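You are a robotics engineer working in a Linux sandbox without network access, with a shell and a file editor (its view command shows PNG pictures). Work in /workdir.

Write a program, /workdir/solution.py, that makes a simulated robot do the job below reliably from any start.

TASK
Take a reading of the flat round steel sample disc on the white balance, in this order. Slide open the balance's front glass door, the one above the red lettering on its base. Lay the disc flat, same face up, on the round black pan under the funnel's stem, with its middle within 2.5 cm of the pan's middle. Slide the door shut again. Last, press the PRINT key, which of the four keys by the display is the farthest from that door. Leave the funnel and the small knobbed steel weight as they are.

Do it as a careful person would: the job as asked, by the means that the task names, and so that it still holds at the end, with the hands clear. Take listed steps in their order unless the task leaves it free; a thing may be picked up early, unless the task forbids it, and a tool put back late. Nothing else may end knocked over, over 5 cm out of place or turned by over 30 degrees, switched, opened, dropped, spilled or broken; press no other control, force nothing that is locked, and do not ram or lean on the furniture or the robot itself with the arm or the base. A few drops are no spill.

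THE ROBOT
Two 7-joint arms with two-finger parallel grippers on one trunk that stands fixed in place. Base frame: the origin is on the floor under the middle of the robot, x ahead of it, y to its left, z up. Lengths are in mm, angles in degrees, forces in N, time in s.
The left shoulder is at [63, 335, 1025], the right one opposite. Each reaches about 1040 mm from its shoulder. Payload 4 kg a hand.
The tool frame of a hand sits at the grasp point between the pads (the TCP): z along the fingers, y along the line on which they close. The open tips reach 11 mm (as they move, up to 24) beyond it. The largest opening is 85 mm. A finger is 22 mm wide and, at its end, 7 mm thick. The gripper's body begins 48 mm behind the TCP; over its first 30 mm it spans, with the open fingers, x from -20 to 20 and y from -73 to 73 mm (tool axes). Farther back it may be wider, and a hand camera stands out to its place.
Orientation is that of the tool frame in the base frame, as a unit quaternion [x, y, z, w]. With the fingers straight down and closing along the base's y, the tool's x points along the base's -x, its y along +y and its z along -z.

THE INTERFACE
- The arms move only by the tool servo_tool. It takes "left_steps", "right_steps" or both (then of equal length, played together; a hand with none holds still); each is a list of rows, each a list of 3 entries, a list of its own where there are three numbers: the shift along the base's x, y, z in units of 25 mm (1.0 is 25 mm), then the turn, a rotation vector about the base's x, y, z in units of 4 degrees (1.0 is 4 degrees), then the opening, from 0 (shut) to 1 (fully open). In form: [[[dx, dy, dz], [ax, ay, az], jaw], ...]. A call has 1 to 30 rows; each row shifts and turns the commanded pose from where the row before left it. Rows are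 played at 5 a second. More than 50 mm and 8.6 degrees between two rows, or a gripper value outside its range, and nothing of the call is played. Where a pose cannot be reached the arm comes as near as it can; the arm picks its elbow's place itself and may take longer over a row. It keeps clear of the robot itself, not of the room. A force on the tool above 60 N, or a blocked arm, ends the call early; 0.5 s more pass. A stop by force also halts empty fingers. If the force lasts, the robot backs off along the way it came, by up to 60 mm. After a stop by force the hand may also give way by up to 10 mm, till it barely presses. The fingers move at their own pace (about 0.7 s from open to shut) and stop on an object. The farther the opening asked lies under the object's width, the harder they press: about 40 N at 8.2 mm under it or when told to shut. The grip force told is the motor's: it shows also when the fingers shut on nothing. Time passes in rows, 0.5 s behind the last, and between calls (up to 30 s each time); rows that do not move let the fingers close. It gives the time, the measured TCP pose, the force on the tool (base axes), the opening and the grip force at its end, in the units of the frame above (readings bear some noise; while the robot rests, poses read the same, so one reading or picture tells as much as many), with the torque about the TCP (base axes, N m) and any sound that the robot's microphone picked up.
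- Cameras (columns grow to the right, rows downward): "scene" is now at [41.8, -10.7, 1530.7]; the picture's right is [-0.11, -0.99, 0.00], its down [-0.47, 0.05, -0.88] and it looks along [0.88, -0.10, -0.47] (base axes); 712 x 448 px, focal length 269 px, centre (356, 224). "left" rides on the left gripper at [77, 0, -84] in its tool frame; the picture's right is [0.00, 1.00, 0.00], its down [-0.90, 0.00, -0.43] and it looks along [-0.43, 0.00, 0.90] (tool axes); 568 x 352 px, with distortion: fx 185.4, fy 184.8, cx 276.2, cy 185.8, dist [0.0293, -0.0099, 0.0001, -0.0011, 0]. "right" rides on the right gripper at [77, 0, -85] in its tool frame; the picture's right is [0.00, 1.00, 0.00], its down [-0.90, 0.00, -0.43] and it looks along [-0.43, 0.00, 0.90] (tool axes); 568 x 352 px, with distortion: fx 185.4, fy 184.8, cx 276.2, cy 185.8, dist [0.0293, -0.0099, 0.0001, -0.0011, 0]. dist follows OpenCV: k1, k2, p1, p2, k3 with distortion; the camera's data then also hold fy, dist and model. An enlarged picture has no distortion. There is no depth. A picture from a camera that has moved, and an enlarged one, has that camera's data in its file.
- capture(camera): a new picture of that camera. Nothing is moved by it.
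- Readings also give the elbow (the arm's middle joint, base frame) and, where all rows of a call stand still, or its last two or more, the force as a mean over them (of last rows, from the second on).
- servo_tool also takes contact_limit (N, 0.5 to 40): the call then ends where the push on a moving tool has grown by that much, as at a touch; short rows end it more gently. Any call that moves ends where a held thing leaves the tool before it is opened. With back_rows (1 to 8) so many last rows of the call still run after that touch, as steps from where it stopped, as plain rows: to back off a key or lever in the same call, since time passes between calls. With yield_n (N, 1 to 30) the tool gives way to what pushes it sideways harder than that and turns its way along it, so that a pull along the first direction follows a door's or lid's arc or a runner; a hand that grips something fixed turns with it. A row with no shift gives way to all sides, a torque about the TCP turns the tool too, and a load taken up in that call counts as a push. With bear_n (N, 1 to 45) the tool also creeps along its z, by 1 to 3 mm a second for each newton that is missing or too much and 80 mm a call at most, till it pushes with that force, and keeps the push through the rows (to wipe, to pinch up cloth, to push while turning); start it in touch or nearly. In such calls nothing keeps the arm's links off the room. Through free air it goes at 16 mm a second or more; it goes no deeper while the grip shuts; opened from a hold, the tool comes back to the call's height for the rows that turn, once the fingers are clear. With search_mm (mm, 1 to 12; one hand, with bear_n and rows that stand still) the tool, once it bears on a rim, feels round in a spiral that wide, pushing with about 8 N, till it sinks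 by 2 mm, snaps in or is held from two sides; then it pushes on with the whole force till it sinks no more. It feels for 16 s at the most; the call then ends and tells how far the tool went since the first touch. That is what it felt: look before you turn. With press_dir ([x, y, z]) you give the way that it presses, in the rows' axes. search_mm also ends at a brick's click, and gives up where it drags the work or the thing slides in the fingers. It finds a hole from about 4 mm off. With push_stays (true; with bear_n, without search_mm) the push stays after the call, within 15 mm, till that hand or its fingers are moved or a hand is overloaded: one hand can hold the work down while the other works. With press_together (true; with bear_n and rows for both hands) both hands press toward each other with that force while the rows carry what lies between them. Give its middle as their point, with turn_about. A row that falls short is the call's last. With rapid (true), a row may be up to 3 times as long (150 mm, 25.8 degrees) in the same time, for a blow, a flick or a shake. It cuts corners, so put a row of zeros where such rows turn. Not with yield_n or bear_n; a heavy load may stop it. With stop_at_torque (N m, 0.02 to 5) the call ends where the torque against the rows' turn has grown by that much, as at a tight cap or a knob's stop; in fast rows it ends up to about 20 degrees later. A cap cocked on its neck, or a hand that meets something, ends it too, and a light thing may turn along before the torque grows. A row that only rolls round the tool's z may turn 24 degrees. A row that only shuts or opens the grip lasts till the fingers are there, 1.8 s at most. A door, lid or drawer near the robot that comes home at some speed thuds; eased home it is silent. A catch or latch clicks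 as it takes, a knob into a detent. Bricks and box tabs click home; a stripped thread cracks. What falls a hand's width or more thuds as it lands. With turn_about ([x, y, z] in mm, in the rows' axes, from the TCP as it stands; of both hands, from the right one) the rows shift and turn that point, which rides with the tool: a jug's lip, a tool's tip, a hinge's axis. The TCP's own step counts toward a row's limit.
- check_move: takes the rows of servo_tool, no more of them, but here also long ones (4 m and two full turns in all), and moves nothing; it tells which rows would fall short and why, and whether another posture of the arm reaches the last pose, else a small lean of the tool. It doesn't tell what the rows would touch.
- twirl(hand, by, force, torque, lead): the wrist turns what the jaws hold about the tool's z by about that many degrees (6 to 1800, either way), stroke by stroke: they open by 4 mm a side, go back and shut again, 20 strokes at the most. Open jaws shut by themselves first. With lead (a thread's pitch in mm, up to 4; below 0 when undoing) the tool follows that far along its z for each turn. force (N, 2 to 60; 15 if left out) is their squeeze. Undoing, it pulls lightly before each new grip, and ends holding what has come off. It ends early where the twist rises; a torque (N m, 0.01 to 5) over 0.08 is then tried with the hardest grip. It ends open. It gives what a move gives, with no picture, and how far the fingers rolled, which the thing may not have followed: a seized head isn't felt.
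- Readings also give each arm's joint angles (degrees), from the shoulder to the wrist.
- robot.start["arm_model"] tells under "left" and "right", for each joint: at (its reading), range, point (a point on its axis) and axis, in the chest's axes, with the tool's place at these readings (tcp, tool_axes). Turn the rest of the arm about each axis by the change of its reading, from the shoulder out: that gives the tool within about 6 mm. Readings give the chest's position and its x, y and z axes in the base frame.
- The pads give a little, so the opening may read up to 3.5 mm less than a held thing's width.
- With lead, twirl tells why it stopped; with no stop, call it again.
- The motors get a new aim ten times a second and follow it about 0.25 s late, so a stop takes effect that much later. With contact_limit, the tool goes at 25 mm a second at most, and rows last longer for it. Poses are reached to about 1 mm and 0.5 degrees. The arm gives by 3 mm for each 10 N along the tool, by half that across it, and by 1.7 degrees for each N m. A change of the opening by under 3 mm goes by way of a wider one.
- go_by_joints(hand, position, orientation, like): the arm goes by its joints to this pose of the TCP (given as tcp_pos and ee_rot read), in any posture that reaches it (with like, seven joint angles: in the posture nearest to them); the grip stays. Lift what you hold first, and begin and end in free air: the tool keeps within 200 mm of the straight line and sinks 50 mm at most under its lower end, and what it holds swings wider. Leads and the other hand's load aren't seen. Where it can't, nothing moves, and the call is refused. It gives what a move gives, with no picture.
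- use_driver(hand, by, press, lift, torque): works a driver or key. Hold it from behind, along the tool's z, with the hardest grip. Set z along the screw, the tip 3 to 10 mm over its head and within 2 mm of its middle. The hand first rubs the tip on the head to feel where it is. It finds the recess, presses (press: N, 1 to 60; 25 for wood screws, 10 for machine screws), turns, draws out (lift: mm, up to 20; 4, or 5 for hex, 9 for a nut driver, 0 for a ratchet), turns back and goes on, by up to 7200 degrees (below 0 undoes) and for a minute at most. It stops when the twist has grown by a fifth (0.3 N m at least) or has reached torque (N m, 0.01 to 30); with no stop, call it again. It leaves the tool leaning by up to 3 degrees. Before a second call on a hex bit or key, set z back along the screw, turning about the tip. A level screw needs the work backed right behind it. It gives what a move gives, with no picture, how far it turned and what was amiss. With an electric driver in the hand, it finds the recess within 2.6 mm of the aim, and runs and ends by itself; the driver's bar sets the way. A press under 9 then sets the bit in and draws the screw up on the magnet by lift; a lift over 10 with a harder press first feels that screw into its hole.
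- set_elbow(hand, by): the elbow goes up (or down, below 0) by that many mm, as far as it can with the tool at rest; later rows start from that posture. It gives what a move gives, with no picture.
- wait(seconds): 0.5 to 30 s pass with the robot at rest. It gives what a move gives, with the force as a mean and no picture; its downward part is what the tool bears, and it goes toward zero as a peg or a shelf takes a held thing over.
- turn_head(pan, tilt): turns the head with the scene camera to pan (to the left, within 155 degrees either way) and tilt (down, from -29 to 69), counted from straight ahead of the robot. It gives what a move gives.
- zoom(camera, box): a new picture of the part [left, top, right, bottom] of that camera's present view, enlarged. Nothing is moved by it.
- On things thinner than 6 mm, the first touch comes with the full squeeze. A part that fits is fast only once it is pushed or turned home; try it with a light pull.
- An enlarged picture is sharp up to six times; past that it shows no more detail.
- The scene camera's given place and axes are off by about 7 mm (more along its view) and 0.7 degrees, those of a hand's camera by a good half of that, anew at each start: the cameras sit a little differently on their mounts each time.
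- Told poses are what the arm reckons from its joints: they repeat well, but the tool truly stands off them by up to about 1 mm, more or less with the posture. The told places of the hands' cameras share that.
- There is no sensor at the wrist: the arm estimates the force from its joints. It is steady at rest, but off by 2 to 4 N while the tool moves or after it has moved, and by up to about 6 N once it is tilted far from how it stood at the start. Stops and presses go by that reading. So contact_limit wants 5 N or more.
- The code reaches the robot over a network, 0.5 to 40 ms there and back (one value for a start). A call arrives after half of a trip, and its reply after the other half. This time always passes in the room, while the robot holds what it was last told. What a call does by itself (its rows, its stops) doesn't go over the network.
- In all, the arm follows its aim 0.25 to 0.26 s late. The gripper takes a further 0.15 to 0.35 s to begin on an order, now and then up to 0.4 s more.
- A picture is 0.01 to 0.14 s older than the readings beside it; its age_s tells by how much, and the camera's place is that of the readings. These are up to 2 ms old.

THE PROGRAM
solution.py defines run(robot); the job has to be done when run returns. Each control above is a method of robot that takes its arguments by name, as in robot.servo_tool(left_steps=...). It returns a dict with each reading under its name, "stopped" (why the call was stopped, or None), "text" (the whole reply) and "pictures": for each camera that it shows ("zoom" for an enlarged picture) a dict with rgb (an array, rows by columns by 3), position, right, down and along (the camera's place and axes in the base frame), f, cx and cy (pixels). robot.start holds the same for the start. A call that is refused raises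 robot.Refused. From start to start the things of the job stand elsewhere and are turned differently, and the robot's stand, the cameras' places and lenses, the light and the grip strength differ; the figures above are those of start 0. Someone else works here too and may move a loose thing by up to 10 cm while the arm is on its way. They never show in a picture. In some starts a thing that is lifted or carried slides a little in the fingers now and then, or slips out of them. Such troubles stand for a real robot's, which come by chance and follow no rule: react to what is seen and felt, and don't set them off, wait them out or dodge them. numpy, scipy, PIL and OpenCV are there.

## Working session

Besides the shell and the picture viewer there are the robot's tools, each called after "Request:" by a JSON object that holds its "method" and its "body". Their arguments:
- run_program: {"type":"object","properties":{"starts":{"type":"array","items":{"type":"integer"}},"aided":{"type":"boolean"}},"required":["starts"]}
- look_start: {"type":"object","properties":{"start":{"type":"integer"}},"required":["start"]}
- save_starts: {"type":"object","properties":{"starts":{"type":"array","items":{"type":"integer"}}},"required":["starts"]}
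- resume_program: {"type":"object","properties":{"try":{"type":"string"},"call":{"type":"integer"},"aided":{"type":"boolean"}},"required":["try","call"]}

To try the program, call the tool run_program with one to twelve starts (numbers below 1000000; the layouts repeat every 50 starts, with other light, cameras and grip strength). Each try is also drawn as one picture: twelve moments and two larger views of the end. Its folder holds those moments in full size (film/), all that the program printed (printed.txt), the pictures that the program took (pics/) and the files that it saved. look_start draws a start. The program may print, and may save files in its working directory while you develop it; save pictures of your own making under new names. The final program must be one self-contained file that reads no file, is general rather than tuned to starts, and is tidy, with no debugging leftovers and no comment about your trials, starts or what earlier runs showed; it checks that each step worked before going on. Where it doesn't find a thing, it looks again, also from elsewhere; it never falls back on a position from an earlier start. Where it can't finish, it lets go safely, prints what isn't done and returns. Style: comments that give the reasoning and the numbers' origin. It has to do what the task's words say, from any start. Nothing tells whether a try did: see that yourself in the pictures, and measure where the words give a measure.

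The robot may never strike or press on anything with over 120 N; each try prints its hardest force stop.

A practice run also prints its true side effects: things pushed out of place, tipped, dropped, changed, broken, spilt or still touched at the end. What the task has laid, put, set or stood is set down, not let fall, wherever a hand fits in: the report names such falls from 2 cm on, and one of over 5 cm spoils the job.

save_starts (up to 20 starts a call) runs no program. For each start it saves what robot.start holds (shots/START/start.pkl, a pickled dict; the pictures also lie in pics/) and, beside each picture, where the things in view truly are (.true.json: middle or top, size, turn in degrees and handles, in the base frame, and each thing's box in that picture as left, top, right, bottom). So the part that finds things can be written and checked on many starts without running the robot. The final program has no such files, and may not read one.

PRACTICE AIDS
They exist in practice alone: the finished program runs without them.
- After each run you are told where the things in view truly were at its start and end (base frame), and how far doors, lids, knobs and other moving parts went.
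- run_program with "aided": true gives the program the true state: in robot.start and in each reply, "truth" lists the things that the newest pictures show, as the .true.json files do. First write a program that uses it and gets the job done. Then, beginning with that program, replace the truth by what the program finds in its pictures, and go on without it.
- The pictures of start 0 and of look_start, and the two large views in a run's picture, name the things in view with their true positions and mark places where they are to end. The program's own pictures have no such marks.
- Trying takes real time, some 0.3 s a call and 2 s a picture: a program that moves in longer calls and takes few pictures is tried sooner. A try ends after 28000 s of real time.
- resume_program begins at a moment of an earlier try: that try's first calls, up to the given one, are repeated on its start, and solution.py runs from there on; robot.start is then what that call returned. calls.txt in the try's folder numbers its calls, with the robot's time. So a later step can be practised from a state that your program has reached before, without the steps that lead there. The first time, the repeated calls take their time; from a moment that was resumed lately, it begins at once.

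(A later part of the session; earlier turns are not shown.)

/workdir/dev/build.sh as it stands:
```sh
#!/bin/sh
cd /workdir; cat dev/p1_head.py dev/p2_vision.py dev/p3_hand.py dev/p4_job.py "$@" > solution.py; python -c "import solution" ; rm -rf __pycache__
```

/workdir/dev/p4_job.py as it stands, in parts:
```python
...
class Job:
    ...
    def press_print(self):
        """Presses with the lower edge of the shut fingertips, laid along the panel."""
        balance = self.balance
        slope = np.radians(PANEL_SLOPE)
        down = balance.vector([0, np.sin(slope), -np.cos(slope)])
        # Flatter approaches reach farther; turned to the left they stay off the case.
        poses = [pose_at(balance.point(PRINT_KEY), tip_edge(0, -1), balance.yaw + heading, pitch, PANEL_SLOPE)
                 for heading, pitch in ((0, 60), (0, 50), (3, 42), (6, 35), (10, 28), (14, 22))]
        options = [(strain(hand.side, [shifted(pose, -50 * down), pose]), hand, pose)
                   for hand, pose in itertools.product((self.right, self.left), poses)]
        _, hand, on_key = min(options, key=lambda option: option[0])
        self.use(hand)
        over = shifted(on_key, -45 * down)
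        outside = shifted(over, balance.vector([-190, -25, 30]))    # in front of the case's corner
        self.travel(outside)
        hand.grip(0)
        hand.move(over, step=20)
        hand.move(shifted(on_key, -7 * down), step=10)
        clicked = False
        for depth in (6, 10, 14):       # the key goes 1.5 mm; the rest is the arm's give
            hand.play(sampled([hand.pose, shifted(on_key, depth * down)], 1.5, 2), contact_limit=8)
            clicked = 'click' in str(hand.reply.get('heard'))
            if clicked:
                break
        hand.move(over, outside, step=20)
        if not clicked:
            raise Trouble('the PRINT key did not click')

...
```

Request:
{"method": "resume_program", "body": {"try": "024_start5333", "call": 83, "aided": true}}

```text
start 5333: the program ran to its end; ended at 121 s after 2 calls; force stops 0; side effects: balance print is still touched; picture: runs/026_start5333/film.png
truly, at the start (base frame, mm): balance front door middle [642.0, 70.0, 1099.0], slid to 0.0 (shut 0.0, open 160.0); steel sample disc middle [575.0, -15.0, 914.0], turned 153.0 degrees; middle of the weighing pan top [725.0, 66.0, 1006.0], turned -90.0 degrees; balance print key middle [797.0, -105.0, 959.0], slid to -0.0 (shut 0.0, open 2.0); steel check weight middle [437.0, -250.0, 930.0], turned -90.0 degrees; analytical balance cord middle [578.0, 302.0, 919.0]; balance power key middle [677.0, -105.0, 959.0], slid to -0.0 (shut 0.0, open 2.0); weighing pan middle [737.0, 79.0, 998.0], slid to 0.0 (shut 0.0, open 3.0); analytical balance middle [737.0, 42.0, 1072.0], turned -90.0 degrees; balance data plug middle [692.0, 224.0, 941.0], turned -90.0 degrees; red stop button middle [537.0, 505.0, 1117.0], slid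 to 0.0 (shut 0.0, open 5.0); balance tare key middle [717.0, -105.0, 959.0], slid to -0.0 (shut 0.0, open 2.0); analytical balance plug middle [595.0, 370.0, 922.0], turned -90.0 degrees
truly, at the end (base frame, mm): balance front door middle [642.0, 70.0, 1099.0], slid to 0.0 (shut 0.0, open 160.0); steel sample disc middle [727.0, 65.0, 1010.0], turned 170.0 degrees; middle of the weighing pan top [725.0, 66.0, 1006.0], turned -90.0 degrees; balance calibrate key middle [757.0, -105.0, 959.0], slid to -0.0 (shut 0.0, open 2.0); glass vial middle [910.0, -228.0, 942.0], turned -90.0 degrees; analytical balance middle [737.0, 42.0, 1072.0], turned -90.0 degrees; glass vial middle [910.0, -256.0, 942.0], turned -53.0 degrees; glass vial middle [943.0, -228.0, 942.0], turned 21.0 degrees; weighing pan middle [737.0, 79.0, 998.0], slid to 0.2 (shut 0.0, open 3.0); glass vial middle [942.0, -257.0, 942.0], turned 58.0 degrees; glass vial middle [909.0, -285.0, 942.0], turned -16.0 degrees; balance far door middle [834.0, 66.0, 1089.0], slid to 0.0 (shut 0.0, open 160.0); glass vial middle [975.0, -229.0, 942.0], turned 132.0 degrees; glass vial middle [942.0, -285.0, 942.0], turned 95.0 degrees; black vial rack middle [991.0, -257.0, 923.0], turned -91.0 degrees; sample number dial middle [495.0, 597.0, 1050.0], turned to 0.0 degrees (shut 0.0, open 180.0)
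truly, parts that move: balance front door slides from 0 (shut) to 160 (open) mm: 0 at the start, 0 to 160 on the way, 0 at the end; balance print key slides from 0 (shut) to 2 (open) mm: -0 at the start, -0 to 1.5 on the way, 1.5 at the end; balance power key slides from 0 (shut) to 2 (open) mm: -0 at the start, -0 to -0 on the way, -0 at the end; weighing pan slides from 0 (shut) to 3 (open) mm: 0 at the start, 0 to 0.3 on the way, 0.2 at the end; red stop button slides from 0 (shut) to 5 (open) mm: 0 at the start, 0 to 0 on the way, 0 at the end; balance tare key slides from 0 (shut) to 2 (open) mm: -0 at the start, -0 to -0 on the way, -0 at the end; sample number dial turns from 0 (shut) to 180 (open) degrees: 0 at the start, 0 to 0 on the way, 0 at the end; balance calibrate key slides from 0 (shut) to 2 (open) mm: -0 at the start, -0 to -0 on the way, -0 at the end
heard click L [300.9, 568.7, 1210.1] [-0.9, -1.2, -1.0] R [793.8, -113.7, 983.7] [2.0, 2.4, 8.6]
own [{'name': 'steel sample disc', 'centre': [727.0, 65.0, 1010.0], 'yaw': 170.0, 'tilt': 0, 'foot_top_z': [1006.0, 1014.0]}]
own zoom [{'name': 'steel sample disc', 'centre': [727.0, 65.0, 1010.0], 'yaw': 170.0, 'tilt': 0, 'foot_top_z': [1006.0, 1014.0]}]
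```

Request:
{"method": "resume_program", "body": {"try": "024_start5821", "call": 91, "aided": true}}

```text
start 5821: the program ran to its end; ended at 132 s after 2 calls; force stops 0; side effects: balance print is still touched; picture: runs/027_start5821/film.png
truly, at the start (base frame, mm): balance front door middle [492.0, 20.0, 1099.0], slid to 0.0 (shut 0.0, open 160.0); steel sample disc middle [232.0, -182.0, 914.0], turned -39.0 degrees; middle of the weighing pan top [575.0, 16.0, 1006.0], turned -90.0 degrees; balance print key middle [647.0, -155.0, 959.0], slid to -0.0 (shut 0.0, open 2.0); weighing pan middle [587.0, 29.0, 998.0], slid to 0.0 (shut 0.0, open 3.0); steel check weight middle [295.0, -300.0, 930.0], turned -90.0 degrees; analytical balance middle [587.0, -8.0, 1072.0], turned -90.0 degrees; balance data plug middle [542.0, 174.0, 941.0], turned -90.0 degrees; analytical balance cord middle [428.0, 252.0, 919.0]; balance power key middle [527.0, -155.0, 959.0], slid to -0.0 (shut 0.0, open 2.0); balance far door middle [684.0, 17.0, 1089.0], slid to 0.0 (shut 0.0, open 160.0); analytical balance plug middle [445.0, 320.0, 922.0], turned -90.0 degrees; red stop button middle [387.0, 455.0, 1117.0], slid to 0.0 (shut 0.0, open 5.0); balance tare key middle [567.0, -155.0, 959.0], slid to -0.0 (shut 0.0, open 2.0); grey data lead middle [546.0, 306.0, 920.0]; balance calibrate key middle [607.0, -155.0, 959.0], slid to -0.0 (shut 0.0, open 2.0)
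truly, at the end (base frame, mm): balance front door middle [492.0, 20.0, 1099.0], slid to 0.0 (shut 0.0, open 160.0); steel sample disc middle [576.0, 12.0, 1010.0], turned 19.0 degrees; middle of the weighing pan top [575.0, 16.0, 1006.0], turned -90.0 degrees; balance calibrate key middle [607.0, -155.0, 959.0], slid to -0.0 (shut 0.0, open 2.0); balance tare key middle [567.0, -155.0, 959.0], slid to -0.0 (shut 0.0, open 2.0); balance power key middle [527.0, -155.0, 959.0], slid to -0.0 (shut 0.0, open 2.0); sample number dial middle [345.0, 547.0, 1050.0], turned to 0.0 degrees (shut 0.0, open 180.0); glass vial middle [760.0, -278.0, 942.0], turned -90.0 degrees; red stop button middle [387.0, 455.0, 1117.0], slid to 0.0 (shut 0.0, open 5.0); analytical balance middle [587.0, -8.0, 1072.0], turned -90.0 degrees; glass vial middle [760.0, -306.0, 942.0], turned -53.0 degrees; glass vial middle [793.0, -278.0, 942.0], turned 21.0 degrees; weighing pan middle [587.0, 29.0, 998.0], slid to 0.2 (shut 0.0, open 3.0); glass vial middle [792.0, -307.0, 942.0], turned 58.0 degrees; glass vial middle [759.0, -335.0, 942.0], turned -16.0 degrees; balance far door middle [684.0, 17.0, 1089.0], slid to 0.0 (shut 0.0, open 160.0)
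truly, parts that move: balance front door slides from 0 (shut) to 160 (open) mm: 0 at the start, 0 to 160 on the way, 0 at the end; balance print key slides from 0 (shut) to 2 (open) mm: -0 at the start, -0 to 1.3 on the way, 1.3 at the end; weighing pan slides from 0 (shut) to 3 (open) mm: 0 at the start, 0 to 0.3 on the way, 0.2 at the end; balance power key slides from 0 (shut) to 2 (open) mm: -0 at the start, -0 to -0 on the way, -0 at the end; balance far door slides from 0 (shut) to 160 (open) mm: 0 at the start, 0 to 0 on the way, 0 at the end; red stop button slides from 0 (shut) to 5 (open) mm: 0 at the start, 0 to 0 on the way, 0 at the end; balance tare key slides from 0 (shut) to 2 (open) mm: -0 at the start, -0 to -0 on the way, -0 at the end; balance calibrate key slides from 0 (shut) to 2 (open) mm: -0 at the start, -0 to -0 on the way, -0 at the end
heard click L [300.9, 570.4, 1209.8] [-0.9, 0.2, -0.3] R [644.9, -165.0, 984.7] [1.6, -0.9, 4.0]
own [{'name': 'steel sample disc', 'centre': [576.0, 12.0, 1010.0], 'yaw': 19.0, 'tilt': 0, 'foot_top_z': [1006.0, 1014.0]}]
own zoom [{'name': 'steel sample disc', 'centre': [576.0, 12.0, 1010.0], 'yaw': 19.0, 'tilt': 0, 'foot_top_z': [1006.0, 1014.0]}]
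```

```bash
cd /workdir
sed -i 's/for depth in (6, 10, 14):       # the key/for depth in (9, 13, 17):       # the key/' dev/p4_job.py; sh dev/build.sh; diff solution.py dev/final_v2.py; cp solution.py dev/final_v3.py
```

```text
1149c1149
<         for depth in (9, 13, 17):       # the key goes 1.5 mm; the rest is the arm's give
---
>         for depth in (6, 10, 14):       # the key goes 1.5 mm; the rest is the arm's give
```

Request:
{"method": "run_program", "body": {"starts": [6003,6112,6213,6314,6415,6517,6618,6719,6820,6922,7023,7124]}}

```text
start 6003: the program ran to its end; ended at 129 s after 87 calls; force stops 0; side effects: none; picture: runs/028_start6003/film.png
truly, at the start (base frame, mm): balance front door middle [742.0, 70.0, 1099.0], slid to 0.0 (shut 0.0, open 160.0); steel sample disc middle [542.0, 13.0, 914.0], turned -2.0 degrees; middle of the weighing pan top [825.0, 66.0, 1006.0], turned -90.0 degrees; steel check weight middle [580.0, -119.0, 930.0], turned -90.0 degrees
truly, at the end (base frame, mm): balance front door middle [742.0, 70.0, 1099.0], slid to 0.0 (shut 0.0, open 160.0); steel sample disc middle [827.0, 65.0, 1010.0], turned 28.0 degrees; middle of the weighing pan top [825.0, 66.0, 1006.0], turned -90.0 degrees; balance print key middle [897.0, -105.0, 959.0], slid to -0.0 (shut 0.0, open 2.0); balance power key middle [777.0, -105.0, 959.0], slid to -0.0 (shut 0.0, open 2.0); balance tare key middle [817.0, -105.0, 959.0], slid to -0.0 (shut 0.0, open 2.0); steel check weight middle [580.0, -119.0, 930.0], turned -90.0 degrees; balance calibrate key middle [857.0, -105.0, 959.0], slid to -0.0 (shut 0.0, open 2.0); analytical balance middle [837.0, 42.0, 1072.0], turned -90.0 degrees; weighing pan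 middle [837.0, 79.0, 998.0], slid to 0.2 (shut 0.0, open 3.0); balance far door middle [934.0, 66.0, 1089.0], slid to 0.0 (shut 0.0, open 160.0); control pendant plug middle [475.0, 550.0, 922.0], turned -90.0 degrees; sample number dial middle [595.0, 597.0, 1050.0], turned to 0.0 degrees (shut 0.0, open 180.0); glass vial middle [1010.0, -228.0, 942.0], turned -90.0 degrees; glass vial middle [1010.0, -256.0, 942.0], turned -53.0 degrees; control pendant cord middle [497.0, 532.0, 919.0]
truly, parts that move: balance front door slides from 0 (shut) to 160 (open) mm: 0 at the start, 0 to 160 on the way, 0 at the end; sample number dial turns from 0 (shut) to 180 (open) degrees: 0 at the start, 0 to 0 on the way, 0 at the end; balance print key slides from 0 (shut) to 2 (open) mm: -0 at the start, -0 to -0 on the way, -0 at the end; balance power key slides from 0 (shut) to 2 (open) mm: -0 at the start, -0 to -0 on the way, -0 at the end; balance tare key slides from 0 (shut) to 2 (open) mm: -0 at the start, -0 to -0 on the way, -0 at the end; balance calibrate key slides from 0 (shut) to 2 (open) mm: -0 at the start, -0 to -0 on the way, -0 at the end; weighing pan slides from 0 (shut) to 3 (open) mm: 0 at the start, 0 to 0.4 on the way, 0.2 at the end; balance far door slides from 0 (shut) to 160 (open) mm: 0 at the start, 0 to 0 on the way, 0 at the end
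Done.

start 6112: the program ran to its end; ended at 134 s after 92 calls; force stops 0; side effects: none; picture: runs/028_start6112/film.png
truly, at the start (base frame, mm): balance front door middle [642.0, 70.0, 1099.0], slid to 0.0 (shut 0.0, open 160.0); steel sample disc middle [347.0, -178.0, 914.0], turned 145.0 degrees; middle of the weighing pan top [725.0, 66.0, 1006.0], turned -90.0 degrees; balance print key middle [797.0, -105.0, 959.0], slid to -0.0 (shut 0.0, open 2.0); steel check weight middle [480.0, -411.0, 930.0], turned -90.0 degrees; analytical balance cord middle [578.0, 302.0, 919.0]; red stop button middle [537.0, 505.0, 1117.0], slid to 0.0 (shut 0.0, open 5.0); balance power key middle [677.0, -105.0, 959.0], slid to -0.0 (shut 0.0, open 2.0); analytical balance plug middle [595.0, 370.0, 922.0], turned -90.0 degrees; balance data plug middle [692.0, 224.0, 941.0], turned -90.0 degrees
truly, at the end (base frame, mm): balance front door middle [642.0, 70.0, 1099.0], slid to 0.0 (shut 0.0, open 160.0); steel sample disc middle [727.0, 64.0, 1010.0], turned -153.0 degrees; middle of the weighing pan top [725.0, 66.0, 1006.0], turned -90.0 degrees; balance print key middle [797.0, -105.0, 959.0], slid to -0.0 (shut 0.0, open 2.0); balance power key middle [677.0, -105.0, 959.0], slid to -0.0 (shut 0.0, open 2.0); balance tare key middle [717.0, -105.0, 959.0], slid to -0.0 (shut 0.0, open 2.0); balance calibrate key middle [757.0, -105.0, 959.0], slid to -0.0 (shut 0.0, open 2.0); sample number dial middle [495.0, 597.0, 1050.0], turned to 0.0 degrees (shut 0.0, open 180.0); analytical balance middle [737.0, 42.0, 1072.0], turned -90.0 degrees; red stop button middle [537.0, 505.0, 1117.0], slid to 0.0 (shut 0.0, open 5.0); weighing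 pan middle [737.0, 79.0, 998.0], slid to 0.2 (shut 0.0, open 3.0); control pendant plug middle [375.0, 550.0, 922.0], turned -90.0 degrees; control pendant cord middle [397.0, 532.0, 919.0]; steel check weight middle [480.0, -411.0, 930.0], turned -90.0 degrees; balance far door middle [834.0, 66.0, 1089.0], slid to 0.0 (shut 0.0, open 160.0); glass vial middle [910.0, -228.0, 942.0], turned -90.0 degrees
truly, parts that move: balance front door slides from 0 (shut) to 160 (open) mm: 0 at the start, 0 to 160 on the way, 0 at the end; balance print key slides from 0 (shut) to 2 (open) mm: -0 at the start, -0 to 1.5 on the way, -0 at the end; red stop button slides from 0 (shut) to 5 (open) mm: 0 at the start, 0 to 0 on the way, 0 at the end; balance power key slides from 0 (shut) to 2 (open) mm: -0 at the start, -0 to -0 on the way, -0 at the end; sample number dial turns from 0 (shut) to 180 (open) degrees: 0 at the start, 0 to 0 on the way, 0 at the end; balance tare key slides from 0 (shut) to 2 (open) mm: -0 at the start, -0 to -0 on the way, -0 at the end; balance calibrate key slides from 0 (shut) to 2 (open) mm: -0 at the start, -0 to -0 on the way, -0 at the end; weighing pan slides from 0 (shut) to 3 (open) mm: 0 at the start, 0 to 0.3 on the way, 0.2 at the end
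Done.

start 6213: the program ran to its end; ended at 133 s after 91 calls; force stops 0; side effects: none; picture: runs/028_start6213/film.png
truly, at the start (base frame, mm): balance front door middle [592.0, 120.0, 1099.0], slid to 0.0 (shut 0.0, open 160.0); steel sample disc middle [515.0, -232.0, 914.0], turned 39.0 degrees; middle of the weighing pan top [675.0, 116.0, 1006.0], turned -90.0 degrees; balance print key middle [747.0, -55.0, 959.0], slid to -0.0 (shut 0.0, open 2.0); red stop button middle [487.0, 555.0, 1117.0], slid to 0.0 (shut 0.0, open 5.0); sample number dial middle [445.0, 647.0, 1050.0], turned to 0.0 degrees (shut 0.0, open 180.0); control pendant plug middle [325.0, 600.0, 922.0], turned -90.0 degrees; control pendant cord middle [347.0, 582.0, 919.0]; steel check weight middle [430.0, -326.0, 930.0], turned -90.0 degrees; control pendant middle [585.0, 662.0, 1020.0], turned -74.0 degrees; balance power key middle [627.0, -55.0, 959.0], slid to -0.0 (shut 0.0, open 2.0); analytical balance plug middle [545.0, 420.0, 922.0], turned -90.0 degrees; balance tare key middle [667.0, -55.0, 959.0], slid to -0.0 (shut 0.0, open 2.0); pendant data plug middle [624.0, 538.0, 935.0], turned -74.0 degrees; analytical balance cord middle [528.0, 352.0, 919.0]; balance calibrate key middle [707.0, -55.0, 959.0], slid to -0.0 (shut 0.0, open 2.0)
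truly, at the end (base frame, mm): balance front door middle [592.0, 120.0, 1099.0], slid to 0.0 (shut 0.0, open 160.0); steel sample disc middle [677.0, 115.0, 1010.0], turned 116.0 degrees; middle of the weighing pan top [675.0, 116.0, 1006.0], turned -90.0 degrees; balance print key middle [747.0, -55.0, 959.0], slid to -0.0 (shut 0.0, open 2.0); balance power key middle [627.0, -55.0, 959.0], slid to -0.0 (shut 0.0, open 2.0); balance tare key middle [667.0, -55.0, 959.0], slid to -0.0 (shut 0.0, open 2.0); balance calibrate key middle [707.0, -55.0, 959.0], slid to -0.0 (shut 0.0, open 2.0); red stop button middle [487.0, 555.0, 1117.0], slid to 0.0 (shut 0.0, open 5.0); sample number dial middle [445.0, 647.0, 1050.0], turned to 0.0 degrees (shut 0.0, open 180.0); analytical balance middle [687.0, 92.0, 1072.0], turned -90.0 degrees; weighing pan middle [687.0, 129.0, 998.0], slid to 0.2 (shut 0.0, open 3.0); control pendant plug middle [325.0, 600.0, 922.0], turned -90.0 degrees; steel check weight middle [430.0, -326.0, 930.0], turned -90.0 degrees; control pendant cord middle [347.0, 582.0, 919.0]; balance far door middle [784.0, 116.0, 1089.0], slid to 0.0 (shut 0.0, open 160.0); glass vial middle [860.0, -178.0, 942.0], turned -90.0 degrees
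truly, parts that move: balance front door slides from 0 (shut) to 160 (open) mm: 0 at the start, 0 to 160 on the way, 0 at the end; balance print key slides from 0 (shut) to 2 (open) mm: -0 at the start, -0 to -0 on the way, -0 at the end; red stop button slides from 0 (shut) to 5 (open) mm: 0 at the start, 0 to 0 on the way, 0 at the end; sample number dial turns from 0 (shut) to 180 (open) degrees: 0 at the start, 0 to 0 on the way, 0 at the end; balance power key slides from 0 (shut) to 2 (open) mm: -0 at the start, -0 to -0 on the way, -0 at the end; balance tare key slides from 0 (shut) to 2 (open) mm: -0 at the start, -0 to -0 on the way, -0 at the end; balance calibrate key slides from 0 (shut) to 2 (open) mm: -0 at the start, -0 to -0 on the way, -0 at the end; weighing pan slides from 0 (shut) to 3 (open) mm: 0 at the start, 0 to 0.3 on the way, 0.2 at the end
Done.

start 6314: the program ran to its end; ended at 156 s after 113 calls; force stops 0; side effects: none; picture: runs/028_start6314/film.png
truly, at the start (base frame, mm): balance front door middle [592.0, 20.0, 1099.0], slid to 0.0 (shut 0.0, open 160.0); steel sample disc middle [275.0, 110.0, 914.0], turned 103.0 degrees; middle of the weighing pan top [675.0, 16.0, 1006.0], turned -90.0 degrees; steel check weight middle [430.0, -111.0, 930.0], turned -90.0 degrees; red stop button middle [487.0, 455.0, 1117.0], slid to 0.0 (shut 0.0, open 5.0); analytical balance cord middle [528.0, 252.0, 919.0]; balance power key middle [627.0, -155.0, 959.0], slid to -0.0 (shut 0.0, open 2.0); analytical balance plug middle [545.0, 320.0, 922.0], turned -90.0 degrees; balance data plug middle [642.0, 174.0, 941.0], turned -90.0 degrees; balance tare key middle [667.0, -155.0, 959.0], slid to -0.0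 (shut 0.0, open 2.0); weighing pan middle [687.0, 29.0, 998.0], slid to 0.0 (shut 0.0, open 3.0); analytical balance middle [687.0, -8.0, 1072.0], turned -90.0 degrees; control pendant cord middle [347.0, 482.0, 919.0]; sample number dial middle [445.0, 547.0, 1050.0], turned to 0.0 degrees (shut 0.0, open 180.0); balance calibrate key middle [707.0, -155.0, 959.0], slid to -0.0 (shut 0.0, open 2.0); control pendant plug middle [325.0, 500.0, 922.0], turned -90.0 degrees
truly, at the end (base frame, mm): balance front door middle [592.0, 20.0, 1099.0], slid to 0.0 (shut 0.0, open 160.0); steel sample disc middle [676.0, 15.0, 1010.0], turned 110.0 degrees; middle of the weighing pan top [675.0, 16.0, 1006.0], turned -90.0 degrees; balance print key middle [747.0, -155.0, 959.0], slid to -0.0 (shut 0.0, open 2.0); balance power key middle [627.0, -155.0, 959.0], slid to -0.0 (shut 0.0, open 2.0); balance tare key middle [667.0, -155.0, 959.0], slid to -0.0 (shut 0.0, open 2.0); balance calibrate key middle [707.0, -155.0, 959.0], slid to -0.0 (shut 0.0, open 2.0); steel check weight middle [430.0, -111.0, 930.0], turned -90.0 degrees; sample number dial middle [445.0, 547.0, 1050.0], turned to 0.0 degrees (shut 0.0, open 180.0); red stop button middle [487.0, 455.0, 1117.0], slid to 0.0 (shut 0.0, open 5.0); analytical balance middle [687.0, -8.0, 1072.0], turned -90.0 degrees; weighing pan middle [687.0, 29.0, 998.0], slid to 0.2 (shut 0.0, open 3.0); control pendant plug middle [325.0, 500.0, 922.0], turned -90.0 degrees; control pendant cord middle [347.0, 482.0, 919.0]; balance far door middle [784.0, 16.0, 1089.0], slid to 0.0 (shut 0.0, open 160.0); control pendant middle [585.0, 562.0, 1020.0], turned -74.0 degrees
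truly, parts that move: balance front door slides from 0 (shut) to 160 (open) mm: 0 at the start, 0 to 160 on the way, 0 at the end; red stop button slides from 0 (shut) to 5 (open) mm: 0 at the start, 0 to 0 on the way, 0 at the end; balance power key slides from 0 (shut) to 2 (open) mm: -0 at the start, -0 to -0 on the way, -0 at the end; balance tare key slides from 0 (shut) to 2 (open) mm: -0 at the start, -0 to -0 on the way, -0 at the end; weighing pan slides from 0 (shut) to 3 (open) mm: 0 at the start, 0 to 0.5 on the way, 0.2 at the end; sample number dial turns from 0 (shut) to 180 (open) degrees: 0 at the start, 0 to 0 on the way, 0 at the end; balance calibrate key slides from 0 (shut) to 2 (open) mm: -0 at the start, -0 to -0 on the way, -0 at the end; balance print key slides from 0 (shut) to 2 (open) mm: -0 at the start, -0 to -0 on the way, -0 at the end
The disc slipped out of the fingers.
Done.

start 6415: the program ran to its end; ended at 159 s after 116 calls; force stops 0; side effects: none; picture: runs/028_start6415/film.png
truly, at the start (base frame, mm): balance front door middle [692.0, 120.0, 1099.0], slid to 0.0 (shut 0.0, open 160.0); steel sample disc middle [442.0, -147.0, 914.0], turned 2.0 degrees; middle of the weighing pan top [775.0, 116.0, 1006.0], turned -90.0 degrees; balance print key middle [847.0, -55.0, 959.0], slid to -0.0 (shut 0.0, open 2.0); steel check weight middle [477.0, -200.0, 930.0], turned -90.0 degrees; analytical balance cord middle [628.0, 352.0, 919.0]
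truly, at the end (base frame, mm): balance front door middle [692.0, 120.0, 1099.0], slid to 0.0 (shut 0.0, open 160.0); steel sample disc middle [777.0, 115.0, 1010.0], turned 64.0 degrees; middle of the weighing pan top [775.0, 116.0, 1006.0], turned -90.0 degrees; balance print key middle [847.0, -55.0, 959.0], slid to -0.0 (shut 0.0, open 2.0); balance power key middle [727.0, -55.0, 959.0], slid to -0.0 (shut 0.0, open 2.0); balance tare key middle [767.0, -55.0, 959.0], slid to -0.0 (shut 0.0, open 2.0); balance calibrate key middle [807.0, -55.0, 959.0], slid to -0.0 (shut 0.0, open 2.0); steel check weight middle [477.0, -200.0, 930.0], turned -90.0 degrees; analytical balance middle [787.0, 92.0, 1072.0], turned -90.0 degrees; weighing pan middle [787.0, 129.0, 998.0], slid to 0.2 (shut 0.0, open 3.0); sample number dial middle [545.0, 647.0, 1050.0], turned to 0.0 degrees (shut 0.0, open 180.0); red stop button middle [587.0, 555.0, 1117.0], slid to 0.0 (shut 0.0, open 5.0); control pendant plug middle [425.0, 600.0, 922.0], turned -90.0 degrees; balance far door middle [884.0, 116.0, 1089.0], slid to 0.0 (shut 0.0, open 160.0); control pendant cord middle [447.0, 582.0, 919.0]; glass vial middle [960.0, -178.0, 942.0], turned -90.0 degrees
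truly, parts that move: balance front door slides from 0 (shut) to 160 (open) mm: 0 at the start, 0 to 160 on the way, 0 at the end; balance print key slides from 0 (shut) to 2 (open) mm: -0 at the start, -0 to 1.3 on the way, -0 at the end; sample number dial turns from 0 (shut) to 180 (open) degrees: 0 at the start, 0 to 0 on the way, 0 at the end; red stop button slides from 0 (shut) to 5 (open) mm: 0 at the start, 0 to 0 on the way, 0 at the end; balance power key slides from 0 (shut) to 2 (open) mm: -0 at the start, -0 to -0 on the way, -0 at the end; balance tare key slides from 0 (shut) to 2 (open) mm: -0 at the start, -0 to -0 on the way, -0 at the end; balance calibrate key slides from 0 (shut) to 2 (open) mm: -0 at the start, -0 to -0 on the way, -0 at the end; weighing pan slides from 0 (shut) to 3 (open) mm: 0 at the start, 0 to 0.3 on the way, 0.2 at the end
The disc slipped out of the fingers.
Done.

start 6517: the program ran to its end; ended at 156 s after 104 calls; force stops 0; side effects: none; picture: runs/028_start6517/film.png
truly, at the start (base frame, mm): balance front door middle [542.0, 120.0, 1099.0], slid to 0.0 (shut 0.0, open 160.0); steel sample disc middle [487.0, -294.0, 914.0], turned -150.0 degrees; balance print key middle [697.0, -55.0, 959.0], slid to -0.0 (shut 0.0, open 2.0); red stop button middle [437.0, 555.0, 1117.0], slid to 0.0 (shut 0.0, open 5.0); sample number dial middle [395.0, 647.0, 1050.0], turned to 0.0 degrees (shut 0.0, open 180.0); control pendant plug middle [275.0, 600.0, 922.0], turned -90.0 degrees; control pendant cord middle [297.0, 582.0, 919.0]; control pendant middle [535.0, 662.0, 1020.0], turned -74.0 degrees; steel check weight middle [380.0, -317.0, 930.0], turned -90.0 degrees; balance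 power key middle [577.0, -55.0, 959.0], slid to -0.0 (shut 0.0, open 2.0); analytical balance plug middle [495.0, 420.0, 922.0], turned -90.0 degrees; balance tare key middle [617.0, -55.0, 959.0], slid to -0.0 (shut 0.0, open 2.0); pendant data plug middle [574.0, 538.0, 935.0], turned -74.0 degrees; analytical balance cord middle [478.0, 352.0, 919.0]; balance calibrate key middle [657.0, -55.0, 959.0], slid to -0.0 (shut 0.0, open 2.0); analytical balance middle [637.0, 92.0, 1072.0], turned -90.0 degrees
truly, at the end (base frame, mm): balance front door middle [542.0, 120.0, 1099.0], slid to 0.0 (shut 0.0, open 160.0); steel sample disc middle [626.0, 115.0, 1010.0], turned -75.0 degrees; balance print key middle [697.0, -55.0, 959.0], slid to -0.0 (shut 0.0, open 2.0); balance power key middle [577.0, -55.0, 959.0], slid to -0.0 (shut 0.0, open 2.0); balance tare key middle [617.0, -55.0, 959.0], slid to -0.0 (shut 0.0, open 2.0); balance calibrate key middle [657.0, -55.0, 959.0], slid to -0.0 (shut 0.0, open 2.0); analytical balance middle [637.0, 92.0, 1072.0], turned -90.0 degrees; weighing pan middle [637.0, 129.0, 998.0], slid to 0.2 (shut 0.0, open 3.0); steel check weight middle [380.0, -317.0, 930.0], turned -90.0 degrees; balance far door middle [734.0, 117.0, 1089.0], slid to 0.0 (shut 0.0, open 160.0); acrylic cabinet door middle [608.0, -682.0, 1163.0], turned to 0.0 degrees (shut 0.0, open 100.0); glass vial middle [810.0, -178.0, 942.0], turned -90.0 degrees; glass vial middle [810.0, -206.0, 942.0], turned -53.0 degrees; glass vial middle [809.0, -235.0, 942.0], turned -16.0 degrees; glass vial middle [843.0, -178.0, 942.0], turned 21.0 degrees; glass vial middle [842.0, -207.0, 942.0], turned 58.0 degrees
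truly, parts that move: balance front door slides from 0 (shut) to 160 (open) mm: 0 at the start, 0 to 160 on the way, 0 at the end; balance print key slides from 0 (shut) to 2 (open) mm: -0 at the start, -0 to 1.5 on the way, -0 at the end; red stop button slides from 0 (shut) to 5 (open) mm: 0 at the start, 0 to 0 on the way, 0 at the end; sample number dial turns from 0 (shut) to 180 (open) degrees: 0 at the start, 0 to 0 on the way, 0 at the end; balance power key slides from 0 (shut) to 2 (open) mm: -0 at the start, -0 to -0 on the way, -0 at the end; balance tare key slides from 0 (shut) to 2 (open) mm: -0 at the start, -0 to -0 on the way, -0 at the end; balance calibrate key slides from 0 (shut) to 2 (open) mm: -0 at the start, -0 to -0 on the way, -0 at the end; weighing pan slides from 0 (shut) to 3 (open) mm: 0 at the start, 0 to 0.4 on the way, 0.2 at the end
Done.

start 6618: the program ran to its end; ended at 171 s after 122 calls; force stops 0; side effects: none; picture: runs/028_start6618/film.png
truly, at the start (base frame, mm): balance front door middle [492.0, 120.0, 1099.0], slid to 0.0 (shut 0.0, open 160.0); steel sample disc middle [425.0, 22.0, 914.0], turned -20.0 degrees; balance print key middle [647.0, -55.0, 959.0], slid to -0.0 (shut 0.0, open 2.0); red stop button middle [387.0, 555.0, 1117.0], slid to 0.0 (shut 0.0, open 5.0); sample number dial middle [345.0, 647.0, 1050.0], turned to 0.0 degrees (shut 0.0, open 180.0); control pendant plug middle [225.0, 600.0, 922.0], turned -90.0 degrees; control pendant cord middle [247.0, 582.0, 919.0]; control pendant middle [485.0, 662.0, 1020.0], turned -74.0 degrees; steel check weight middle [330.0, -48.0, 930.0], turned -90.0 degrees; balance power key middle [527.0, -55.0, 959.0], slid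 to -0.0 (shut 0.0, open 2.0); balance tare key middle [567.0, -55.0, 959.0], slid to -0.0 (shut 0.0, open 2.0); analytical balance plug middle [445.0, 420.0, 922.0], turned -90.0 degrees; pendant data plug middle [524.0, 539.0, 935.0], turned -74.0 degrees; balance calibrate key middle [607.0, -55.0, 959.0], slid to -0.0 (shut 0.0, open 2.0); analytical balance middle [587.0, 92.0, 1072.0], turned -90.0 degrees; weighing pan middle [587.0, 129.0, 998.0], slid to 0.0 (shut 0.0, open 3.0)
truly, at the end (base frame, mm): balance front door middle [492.0, 120.0, 1099.0], slid to 0.0 (shut 0.0, open 160.0); steel sample disc middle [577.0, 116.0, 1010.0], turned 26.0 degrees; steel check weight middle [330.0, -48.0, 930.0], turned -90.0 degrees; analytical balance middle [587.0, 92.0, 1072.0], turned -90.0 degrees; weighing pan middle [587.0, 129.0, 998.0], slid to 0.2 (shut 0.0, open 3.0); acrylic cabinet door middle [558.0, -682.0, 1163.0], turned to 0.0 degrees (shut 0.0, open 100.0); balance far door middle [684.0, 117.0, 1089.0], slid to 0.0 (shut 0.0, open 160.0); glass vial middle [760.0, -178.0, 942.0], turned -90.0 degrees; glass vial middle [760.0, -206.0, 942.0], turned -53.0 degrees; glass vial middle [759.0, -235.0, 942.0], turned -16.0 degrees; glass vial middle [792.0, -235.0, 942.0], turned 95.0 degrees; balance data plug middle [542.0, 274.0, 941.0], turned -90.0 degrees; black vial rack middle [841.0, -207.0, 923.0], turned -91.0 degrees
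truly, parts that move: balance front door slides from 0 (shut) to 160 (open) mm: 0 at the start, 0 to 160 on the way, 0 at the end; balance print key slides from 0 (shut) to 2 (open) mm: -0 at the start, -0 to -0 on the way, -0 at the end; red stop button slides from 0 (shut) to 5 (open) mm: 0 at the start, 0 to 0 on the way, 0 at the end; sample number dial turns from 0 (shut) to 180 (open) degrees: 0 at the start, 0 to 0 on the way, 0 at the end; balance power key slides from 0 (shut) to 2 (open) mm: -0 at the start, -0 to -0 on the way, -0 at the end; balance tare key slides from 0 (shut) to 2 (open) mm: -0 at the start, -0 to -0 on the way, -0 at the end; balance calibrate key slides from 0 (shut) to 2 (open) mm: -0 at the start, -0 to -0 on the way, -0 at the end; weighing pan slides from 0 (shut) to 3 (open) mm: 0 at the start, 0 to 0.5 on the way, 0.2 at the end
The disc slipped out of the fingers.
Done.

start 6719: the program ran to its end; ended at 137 s after 92 calls; force stops 0; side effects: none; picture: runs/028_start6719/film.png
truly, at the start (base frame, mm): balance front door middle [592.0, 120.0, 1099.0], slid to 0.0 (shut 0.0, open 160.0); steel sample disc middle [472.0, -160.0, 914.0], turned -92.0 degrees; middle of the weighing pan top [675.0, 116.0, 1006.0], turned -90.0 degrees; balance print key middle [747.0, -55.0, 959.0], slid to -0.0 (shut 0.0, open 2.0); steel check weight middle [353.0, -200.0, 930.0], turned -90.0 degrees; balance power key middle [627.0, -55.0, 959.0], slid to -0.0 (shut 0.0, open 2.0); analytical balance cord middle [528.0, 352.0, 919.0]; balance tare key middle [667.0, -55.0, 959.0], slid to -0.0 (shut 0.0, open 2.0); weighing pan middle [687.0, 129.0, 998.0], slid to 0.0 (shut 0.0, open 3.0); analytical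 balance middle [687.0, 92.0, 1072.0], turned -90.0 degrees; balance data plug middle [642.0, 274.0, 941.0], turned -90.0 degrees; red stop button middle [487.0, 555.0, 1117.0], slid to 0.0 (shut 0.0, open 5.0); analytical balance plug middle [545.0, 420.0, 922.0], turned -90.0 degrees; balance calibrate key middle [707.0, -55.0, 959.0], slid to -0.0 (shut 0.0, open 2.0)
truly, at the end (base frame, mm): balance front door middle [592.0, 120.0, 1099.0], slid to 0.0 (shut 0.0, open 160.0); steel sample disc middle [677.0, 115.0, 1010.0], turned -28.0 degrees; middle of the weighing pan top [675.0, 116.0, 1006.0], turned -90.0 degrees; balance print key middle [747.0, -55.0, 959.0], slid to -0.0 (shut 0.0, open 2.0); balance power key middle [627.0, -55.0, 959.0], slid to -0.0 (shut 0.0, open 2.0); balance tare key middle [667.0, -55.0, 959.0], slid to -0.0 (shut 0.0, open 2.0); balance calibrate key middle [707.0, -55.0, 959.0], slid to -0.0 (shut 0.0, open 2.0); red stop button middle [487.0, 555.0, 1117.0], slid to 0.0 (shut 0.0, open 5.0); sample number dial middle [445.0, 647.0, 1050.0], turned to 0.0 degrees (shut 0.0, open 180.0); analytical balance middle [687.0, 92.0, 1072.0], turned -90.0 degrees; steel check weight middle [353.0, -200.0, 930.0], turned -90.0 degrees; weighing pan middle [687.0, 129.0, 998.0], slid to 0.2 (shut 0.0, open 3.0); control pendant plug middle [325.0, 600.0, 922.0], turned -90.0 degrees; control pendant cord middle [347.0, 582.0, 919.0]; balance far door middle [784.0, 116.0, 1089.0], slid to 0.0 (shut 0.0, open 160.0); glass vial middle [860.0, -178.0, 942.0], turned -90.0 degrees
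truly, parts that move: balance front door slides from 0 (shut) to 160 (open) mm: 0 at the start, 0 to 160 on the way, 0 at the end; balance print key slides from 0 (shut) to 2 (open) mm: -0 at the start, -0 to 1.4 on the way, -0 at the end; balance power key slides from 0 (shut) to 2 (open) mm: -0 at the start, -0 to -0 on the way, -0 at the end; balance tare key slides from 0 (shut) to 2 (open) mm: -0 at the start, -0 to -0 on the way, -0 at the end; weighing pan slides from 0 (shut) to 3 (open) mm: 0 at the start, 0 to 0.7 on the way, 0.2 at the end; red stop button slides from 0 (shut) to 5 (open) mm: 0 at the start, 0 to 0 on the way, 0 at the end; balance calibrate key slides from 0 (shut) to 2 (open) mm: -0 at the start, -0 to -0 on the way, -0 at the end; sample number dial turns from 0 (shut) to 180 (open) degrees: 0 at the start, 0 to 0 on the way, 0 at the end
Done.

start 6820: the program ran to its end; ended at 136 s after 91 calls; force stops 0; side effects: none; picture: runs/028_start6820/film.png
truly, at the start (base frame, mm): balance front door middle [742.0, 70.0, 1099.0], slid to 0.0 (shut 0.0, open 160.0); steel sample disc middle [488.0, -120.0, 914.0], turned 133.0 degrees; middle of the weighing pan top [825.0, 66.0, 1006.0], turned -90.0 degrees; balance print key middle [897.0, -105.0, 959.0], slid to -0.0 (shut 0.0, open 2.0)
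truly, at the end (base frame, mm): balance front door middle [742.0, 70.0, 1099.0], slid to 0.0 (shut 0.0, open 160.0); steel sample disc middle [827.0, 65.0, 1010.0], turned -166.0 degrees; middle of the weighing pan top [825.0, 66.0, 1006.0], turned -90.0 degrees; balance print key middle [897.0, -105.0, 959.0], slid to -0.0 (shut 0.0, open 2.0); balance power key middle [777.0, -105.0, 959.0], slid to -0.0 (shut 0.0, open 2.0); balance tare key middle [817.0, -105.0, 959.0], slid to -0.0 (shut 0.0, open 2.0); balance calibrate key middle [857.0, -105.0, 959.0], slid to -0.0 (shut 0.0, open 2.0); analytical balance middle [837.0, 42.0, 1072.0], turned -90.0 degrees; weighing pan middle [837.0, 79.0, 998.0], slid to 0.2 (shut 0.0, open 3.0); steel check weight middle [580.0, -426.0, 930.0], turned -90.0 degrees; balance far door middle [934.0, 66.0, 1089.0], slid to 0.0 (shut 0.0, open 160.0); control pendant plug middle [475.0, 550.0, 922.0], turned -90.0 degrees; sample number dial middle [595.0, 597.0, 1050.0], turned to 0.0 degrees (shut 0.0, open 180.0); glass vial middle [1010.0, -228.0, 942.0], turned -90.0 degrees; glass vial middle [1010.0, -256.0, 942.0], turned -53.0 degrees; control pendant cord middle [497.0, 532.0, 919.0]
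truly, parts that move: balance front door slides from 0 (shut) to 160 (open) mm: 0 at the start, 0 to 160 on the way, 0 at the end; balance print key slides from 0 (shut) to 2 (open) mm: -0 at the start, -0 to 1.5 on the way, -0 at the end; sample number dial turns from 0 (shut) to 180 (open) degrees: 0 at the start, 0 to 0 on the way, 0 at the end; red stop button slides from 0 (shut) to 5 (open) mm: 0 at the start, 0 to 0 on the way, 0 at the end; balance power key slides from 0 (shut) to 2 (open) mm: -0 at the start, -0 to -0 on the way, -0 at the end; balance tare key slides from 0 (shut) to 2 (open) mm: -0 at the start, -0 to -0 on the way, -0 at the end; balance calibrate key slides from 0 (shut) to 2 (open) mm: -0 at the start, -0 to -0 on the way, -0 at the end; weighing pan slides from 0 (shut) to 3 (open) mm: 0 at the start, 0 to 0.5 on the way, 0.2 at the end
Done.

start 6922: the program ran to its end; ended at 161 s after 112 calls; force stops 0; side effects: none; picture: runs/028_start6922/film.png
truly, at the start (base frame, mm): balance front door middle [592.0, 120.0, 1099.0], slid to 0.0 (shut 0.0, open 160.0); steel sample disc middle [490.0, -84.0, 914.0], turned 45.0 degrees; middle of the weighing pan top [675.0, 116.0, 1006.0], turned -90.0 degrees; balance print key middle [747.0, -55.0, 959.0], slid to -0.0 (shut 0.0, open 2.0); steel check weight middle [430.0, -44.0, 930.0], turned -90.0 degrees; balance power key middle [627.0, -55.0, 959.0], slid to -0.0 (shut 0.0, open 2.0); analytical balance cord middle [528.0, 352.0, 919.0]; balance tare key middle [667.0, -55.0, 959.0], slid to -0.0 (shut 0.0, open 2.0); weighing pan middle [687.0, 129.0, 998.0], slid to 0.0 (shut 0.0, open 3.0); analytical balance middle [687.0, 92.0, 1072.0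], turned -90.0 degrees; balance data plug middle [642.0, 274.0, 941.0], turned -90.0 degrees; analytical balance plug middle [545.0, 420.0, 922.0], turned -90.0 degrees; red stop button middle [487.0, 555.0, 1117.0], slid to 0.0 (shut 0.0, open 5.0); balance calibrate key middle [707.0, -55.0, 959.0], slid to -0.0 (shut 0.0, open 2.0)
truly, at the end (base frame, mm): balance front door middle [592.0, 120.0, 1099.0], slid to 0.0 (shut 0.0, open 160.0); steel sample disc middle [676.0, 116.0, 1010.0], turned 92.0 degrees; middle of the weighing pan top [675.0, 116.0, 1006.0], turned -90.0 degrees; balance print key middle [747.0, -55.0, 959.0], slid to -0.0 (shut 0.0, open 2.0); balance power key middle [627.0, -55.0, 959.0], slid to -0.0 (shut 0.0, open 2.0); balance tare key middle [667.0, -55.0, 959.0], slid to -0.0 (shut 0.0, open 2.0); balance calibrate key middle [707.0, -55.0, 959.0], slid to -0.0 (shut 0.0, open 2.0); steel check weight middle [430.0, -44.0, 930.0], turned -90.0 degrees; red stop button middle [487.0, 555.0, 1117.0], slid to 0.0 (shut 0.0, open 5.0); sample number dial middle [444.0, 647.0, 1050.0], turned to 0.0 degrees (shut 0.0, open 180.0); analytical balance middle [687.0, 92.0, 1072.0], turned -90.0 degrees; weighing pan middle [687.0, 129.0, 998.0], slid to 0.2 (shut 0.0, open 3.0); control pendant plug middle [325.0, 600.0, 922.0], turned -90.0 degrees; control pendant cord middle [347.0, 582.0, 919.0]; balance far door middle [784.0, 117.0, 1089.0], slid to 0.0 (shut 0.0, open 160.0); glass vial middle [860.0, -177.0, 942.0], turned -90.0 degrees
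truly, parts that move: balance front door slides from 0 (shut) to 160 (open) mm: 0 at the start, 0 to 160 on the way, 0 at the end; balance print key slides from 0 (shut) to 2 (open) mm: -0 at the start, -0 to 1.5 on the way, -0 at the end; balance power key slides from 0 (shut) to 2 (open) mm: -0 at the start, -0 to -0 on the way, -0 at the end; balance tare key slides from 0 (shut) to 2 (open) mm: -0 at the start, -0 to -0 on the way, -0 at the end; weighing pan slides from 0 (shut) to 3 (open) mm: 0 at the start, 0 to 0.3 on the way, 0.2 at the end; red stop button slides from 0 (shut) to 5 (open) mm: 0 at the start, 0 to 0 on the way, 0 at the end; balance calibrate key slides from 0 (shut) to 2 (open) mm: -0 at the start, -0 to -0 on the way, -0 at the end; sample number dial turns from 0 (shut) to 180 (open) degrees: 0 at the start, 0 to 0 on the way, 0 at the end
Done.

start 7023: the program ran to its end; ended at 177 s after 127 calls; force stops 0; side effects: none; picture: runs/028_start7023/film.png
truly, at the start (base frame, mm): balance front door middle [492.0, 120.0, 1099.0], slid to 0.0 (shut 0.0, open 160.0); steel sample disc middle [188.0, 62.0, 914.0], turned -103.0 degrees; middle of the weighing pan top [575.0, 116.0, 1006.0], turned -90.0 degrees; balance print key middle [647.0, -55.0, 959.0], slid to -0.0 (shut 0.0, open 2.0); balance power key middle [527.0, -55.0, 959.0], slid to -0.0 (shut 0.0, open 2.0); analytical balance cord middle [428.0, 352.0, 919.0]; steel check weight middle [363.0, -200.0, 930.0], turned -90.0 degrees; red stop button middle [387.0, 555.0, 1117.0], slid to 0.0 (shut 0.0, open 5.0); balance data plug middle [542.0, 274.0, 941.0], turned -90.0 degrees; balance tare key middle [567.0, -55.0, 959.0], slid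 to -0.0 (shut 0.0, open 2.0); analytical balance plug middle [445.0, 420.0, 922.0], turned -90.0 degrees; weighing pan middle [587.0, 129.0, 998.0], slid to 0.0 (shut 0.0, open 3.0); analytical balance middle [587.0, 92.0, 1072.0], turned -90.0 degrees; balance calibrate key middle [607.0, -55.0, 959.0], slid to -0.0 (shut 0.0, open 2.0); grey data lead middle [546.0, 406.0, 920.0]; balance far door middle [684.0, 117.0, 1089.0], slid to 0.0 (shut 0.0, open 160.0)
truly, at the end (base frame, mm): balance front door middle [492.0, 120.0, 1099.0], slid to 0.0 (shut 0.0, open 160.0); steel sample disc middle [577.0, 113.0, 1010.0], turned -58.0 degrees; middle of the weighing pan top [575.0, 116.0, 1006.0], turned -90.0 degrees; balance print key middle [647.0, -55.0, 959.0], slid to -0.0 (shut 0.0, open 2.0); balance power key middle [527.0, -55.0, 959.0], slid to -0.0 (shut 0.0, open 2.0); steel check weight middle [363.0, -200.0, 930.0], turned -90.0 degrees; balance calibrate key middle [607.0, -55.0, 959.0], slid to -0.0 (shut 0.0, open 2.0); analytical balance middle [587.0, 92.0, 1072.0], turned -90.0 degrees; weighing pan middle [587.0, 129.0, 998.0], slid to 0.2 (shut 0.0, open 3.0); acrylic cabinet door middle [558.0, -682.0, 1163.0], turned to 0.0 degrees (shut 0.0, open 100.0); balance far door middle [684.0, 117.0, 1089.0], slid to 0.0 (shut 0.0, open 160.0); glass vial middle [760.0, -178.0, 942.0], turned -90.0 degrees; glass vial middle [760.0, -206.0, 942.0], turned -53.0 degrees; glass vial middle [793.0, -178.0, 942.0], turned 21.0 degrees; glass vial middle [792.0, -207.0, 942.0], turned 58.0 degrees; glass vial middle [825.0, -179.0, 942.0], turned 132.0 degrees
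truly, parts that move: balance front door slides from 0 (shut) to 160 (open) mm: 0 at the start, 0 to 160 on the way, 0 at the end; balance print key slides from 0 (shut) to 2 (open) mm: -0 at the start, -0 to 1.3 on the way, -0 at the end; balance power key slides from 0 (shut) to 2 (open) mm: -0 at the start, -0 to -0 on the way, -0 at the end; red stop button slides from 0 (shut) to 5 (open) mm: 0 at the start, 0 to 0 on the way, 0 at the end; balance tare key slides from 0 (shut) to 2 (open) mm: -0 at the start, -0 to -0 on the way, -0 at the end; weighing pan slides from 0 (shut) to 3 (open) mm: 0 at the start, 0 to 0.4 on the way, 0.2 at the end; balance calibrate key slides from 0 (shut) to 2 (open) mm: -0 at the start, -0 to -0 on the way, -0 at the end; balance far door slides from 0 (shut) to 160 (open) mm: 0 at the start, 0 to 0 on the way, 0 at the end
Done.

start 7124: the program ran to its end; ended at 142 s after 93 calls; force stops 0; side effects: none; picture: runs/028_start7124/film.png
truly, at the start (base frame, mm): balance front door middle [792.0, 120.0, 1099.0], slid to 0.0 (shut 0.0, open 160.0); steel sample disc middle [624.0, -149.0, 914.0], turned -98.0 degrees; balance print key middle [947.0, -55.0, 959.0], slid to -0.0 (shut 0.0, open 2.0)
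truly, at the end (base frame, mm): balance front door middle [792.0, 120.0, 1099.0], slid to 0.0 (shut 0.0, open 160.0); steel sample disc middle [877.0, 114.0, 1010.0], turned -53.0 degrees; middle of the weighing pan top [875.0, 116.0, 1006.0], turned -90.0 degrees; balance print key middle [947.0, -55.0, 959.0], slid to -0.0 (shut 0.0, open 2.0); balance power key middle [827.0, -55.0, 959.0], slid to -0.0 (shut 0.0, open 2.0); balance tare key middle [867.0, -55.0, 959.0], slid to -0.0 (shut 0.0, open 2.0); balance calibrate key middle [907.0, -55.0, 959.0], slid to -0.0 (shut 0.0, open 2.0); analytical balance middle [887.0, 92.0, 1072.0], turned -90.0 degrees; weighing pan middle [887.0, 129.0, 998.0], slid to 0.2 (shut 0.0, open 3.0); balance far door middle [984.0, 116.0, 1089.0], slid to 0.0 (shut 0.0, open 160.0); steel check weight middle [630.0, -396.0, 930.0], turned -90.0 degrees; glass vial middle [1060.0, -178.0, 942.0], turned -90.0 degrees; glass vial middle [1060.0, -206.0, 942.0], turned -53.0 degrees; glass vial middle [1059.0, -235.0, 942.0], turned -16.0 degrees; control pendant plug middle [525.0, 600.0, 922.0], turned -90.0 degrees; glass vial middle [1093.0, -178.0, 942.0], turned 21.0 degrees
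truly, parts that move: balance front door slides from 0 (shut) to 160 (open) mm: 0 at the start, 0 to 160 on the way, 0 at the end; balance print key slides from 0 (shut) to 2 (open) mm: -0 at the start, -0 to 1.5 on the way, -0 at the end; sample number dial turns from 0 (shut) to 180 (open) degrees: 0 at the start, 0 to 0 on the way, 0 at the end; balance power key slides from 0 (shut) to 2 (open) mm: -0 at the start, -0 to -0 on the way, -0 at the end; balance tare key slides from 0 (shut) to 2 (open) mm: -0 at the start, -0 to -0 on the way, -0 at the end; balance calibrate key slides from 0 (shut) to 2 (open) mm: -0 at the start, -0 to -0 on the way, -0 at the end; weighing pan slides from 0 (shut) to 3 (open) mm: 0 at the start, 0 to 0.3 on the way, 0.2 at the end; balance far door slides from 0 (shut) to 160 (open) mm: 0 at the start, 0 to 0 on the way, 0 at the end
Done.
```

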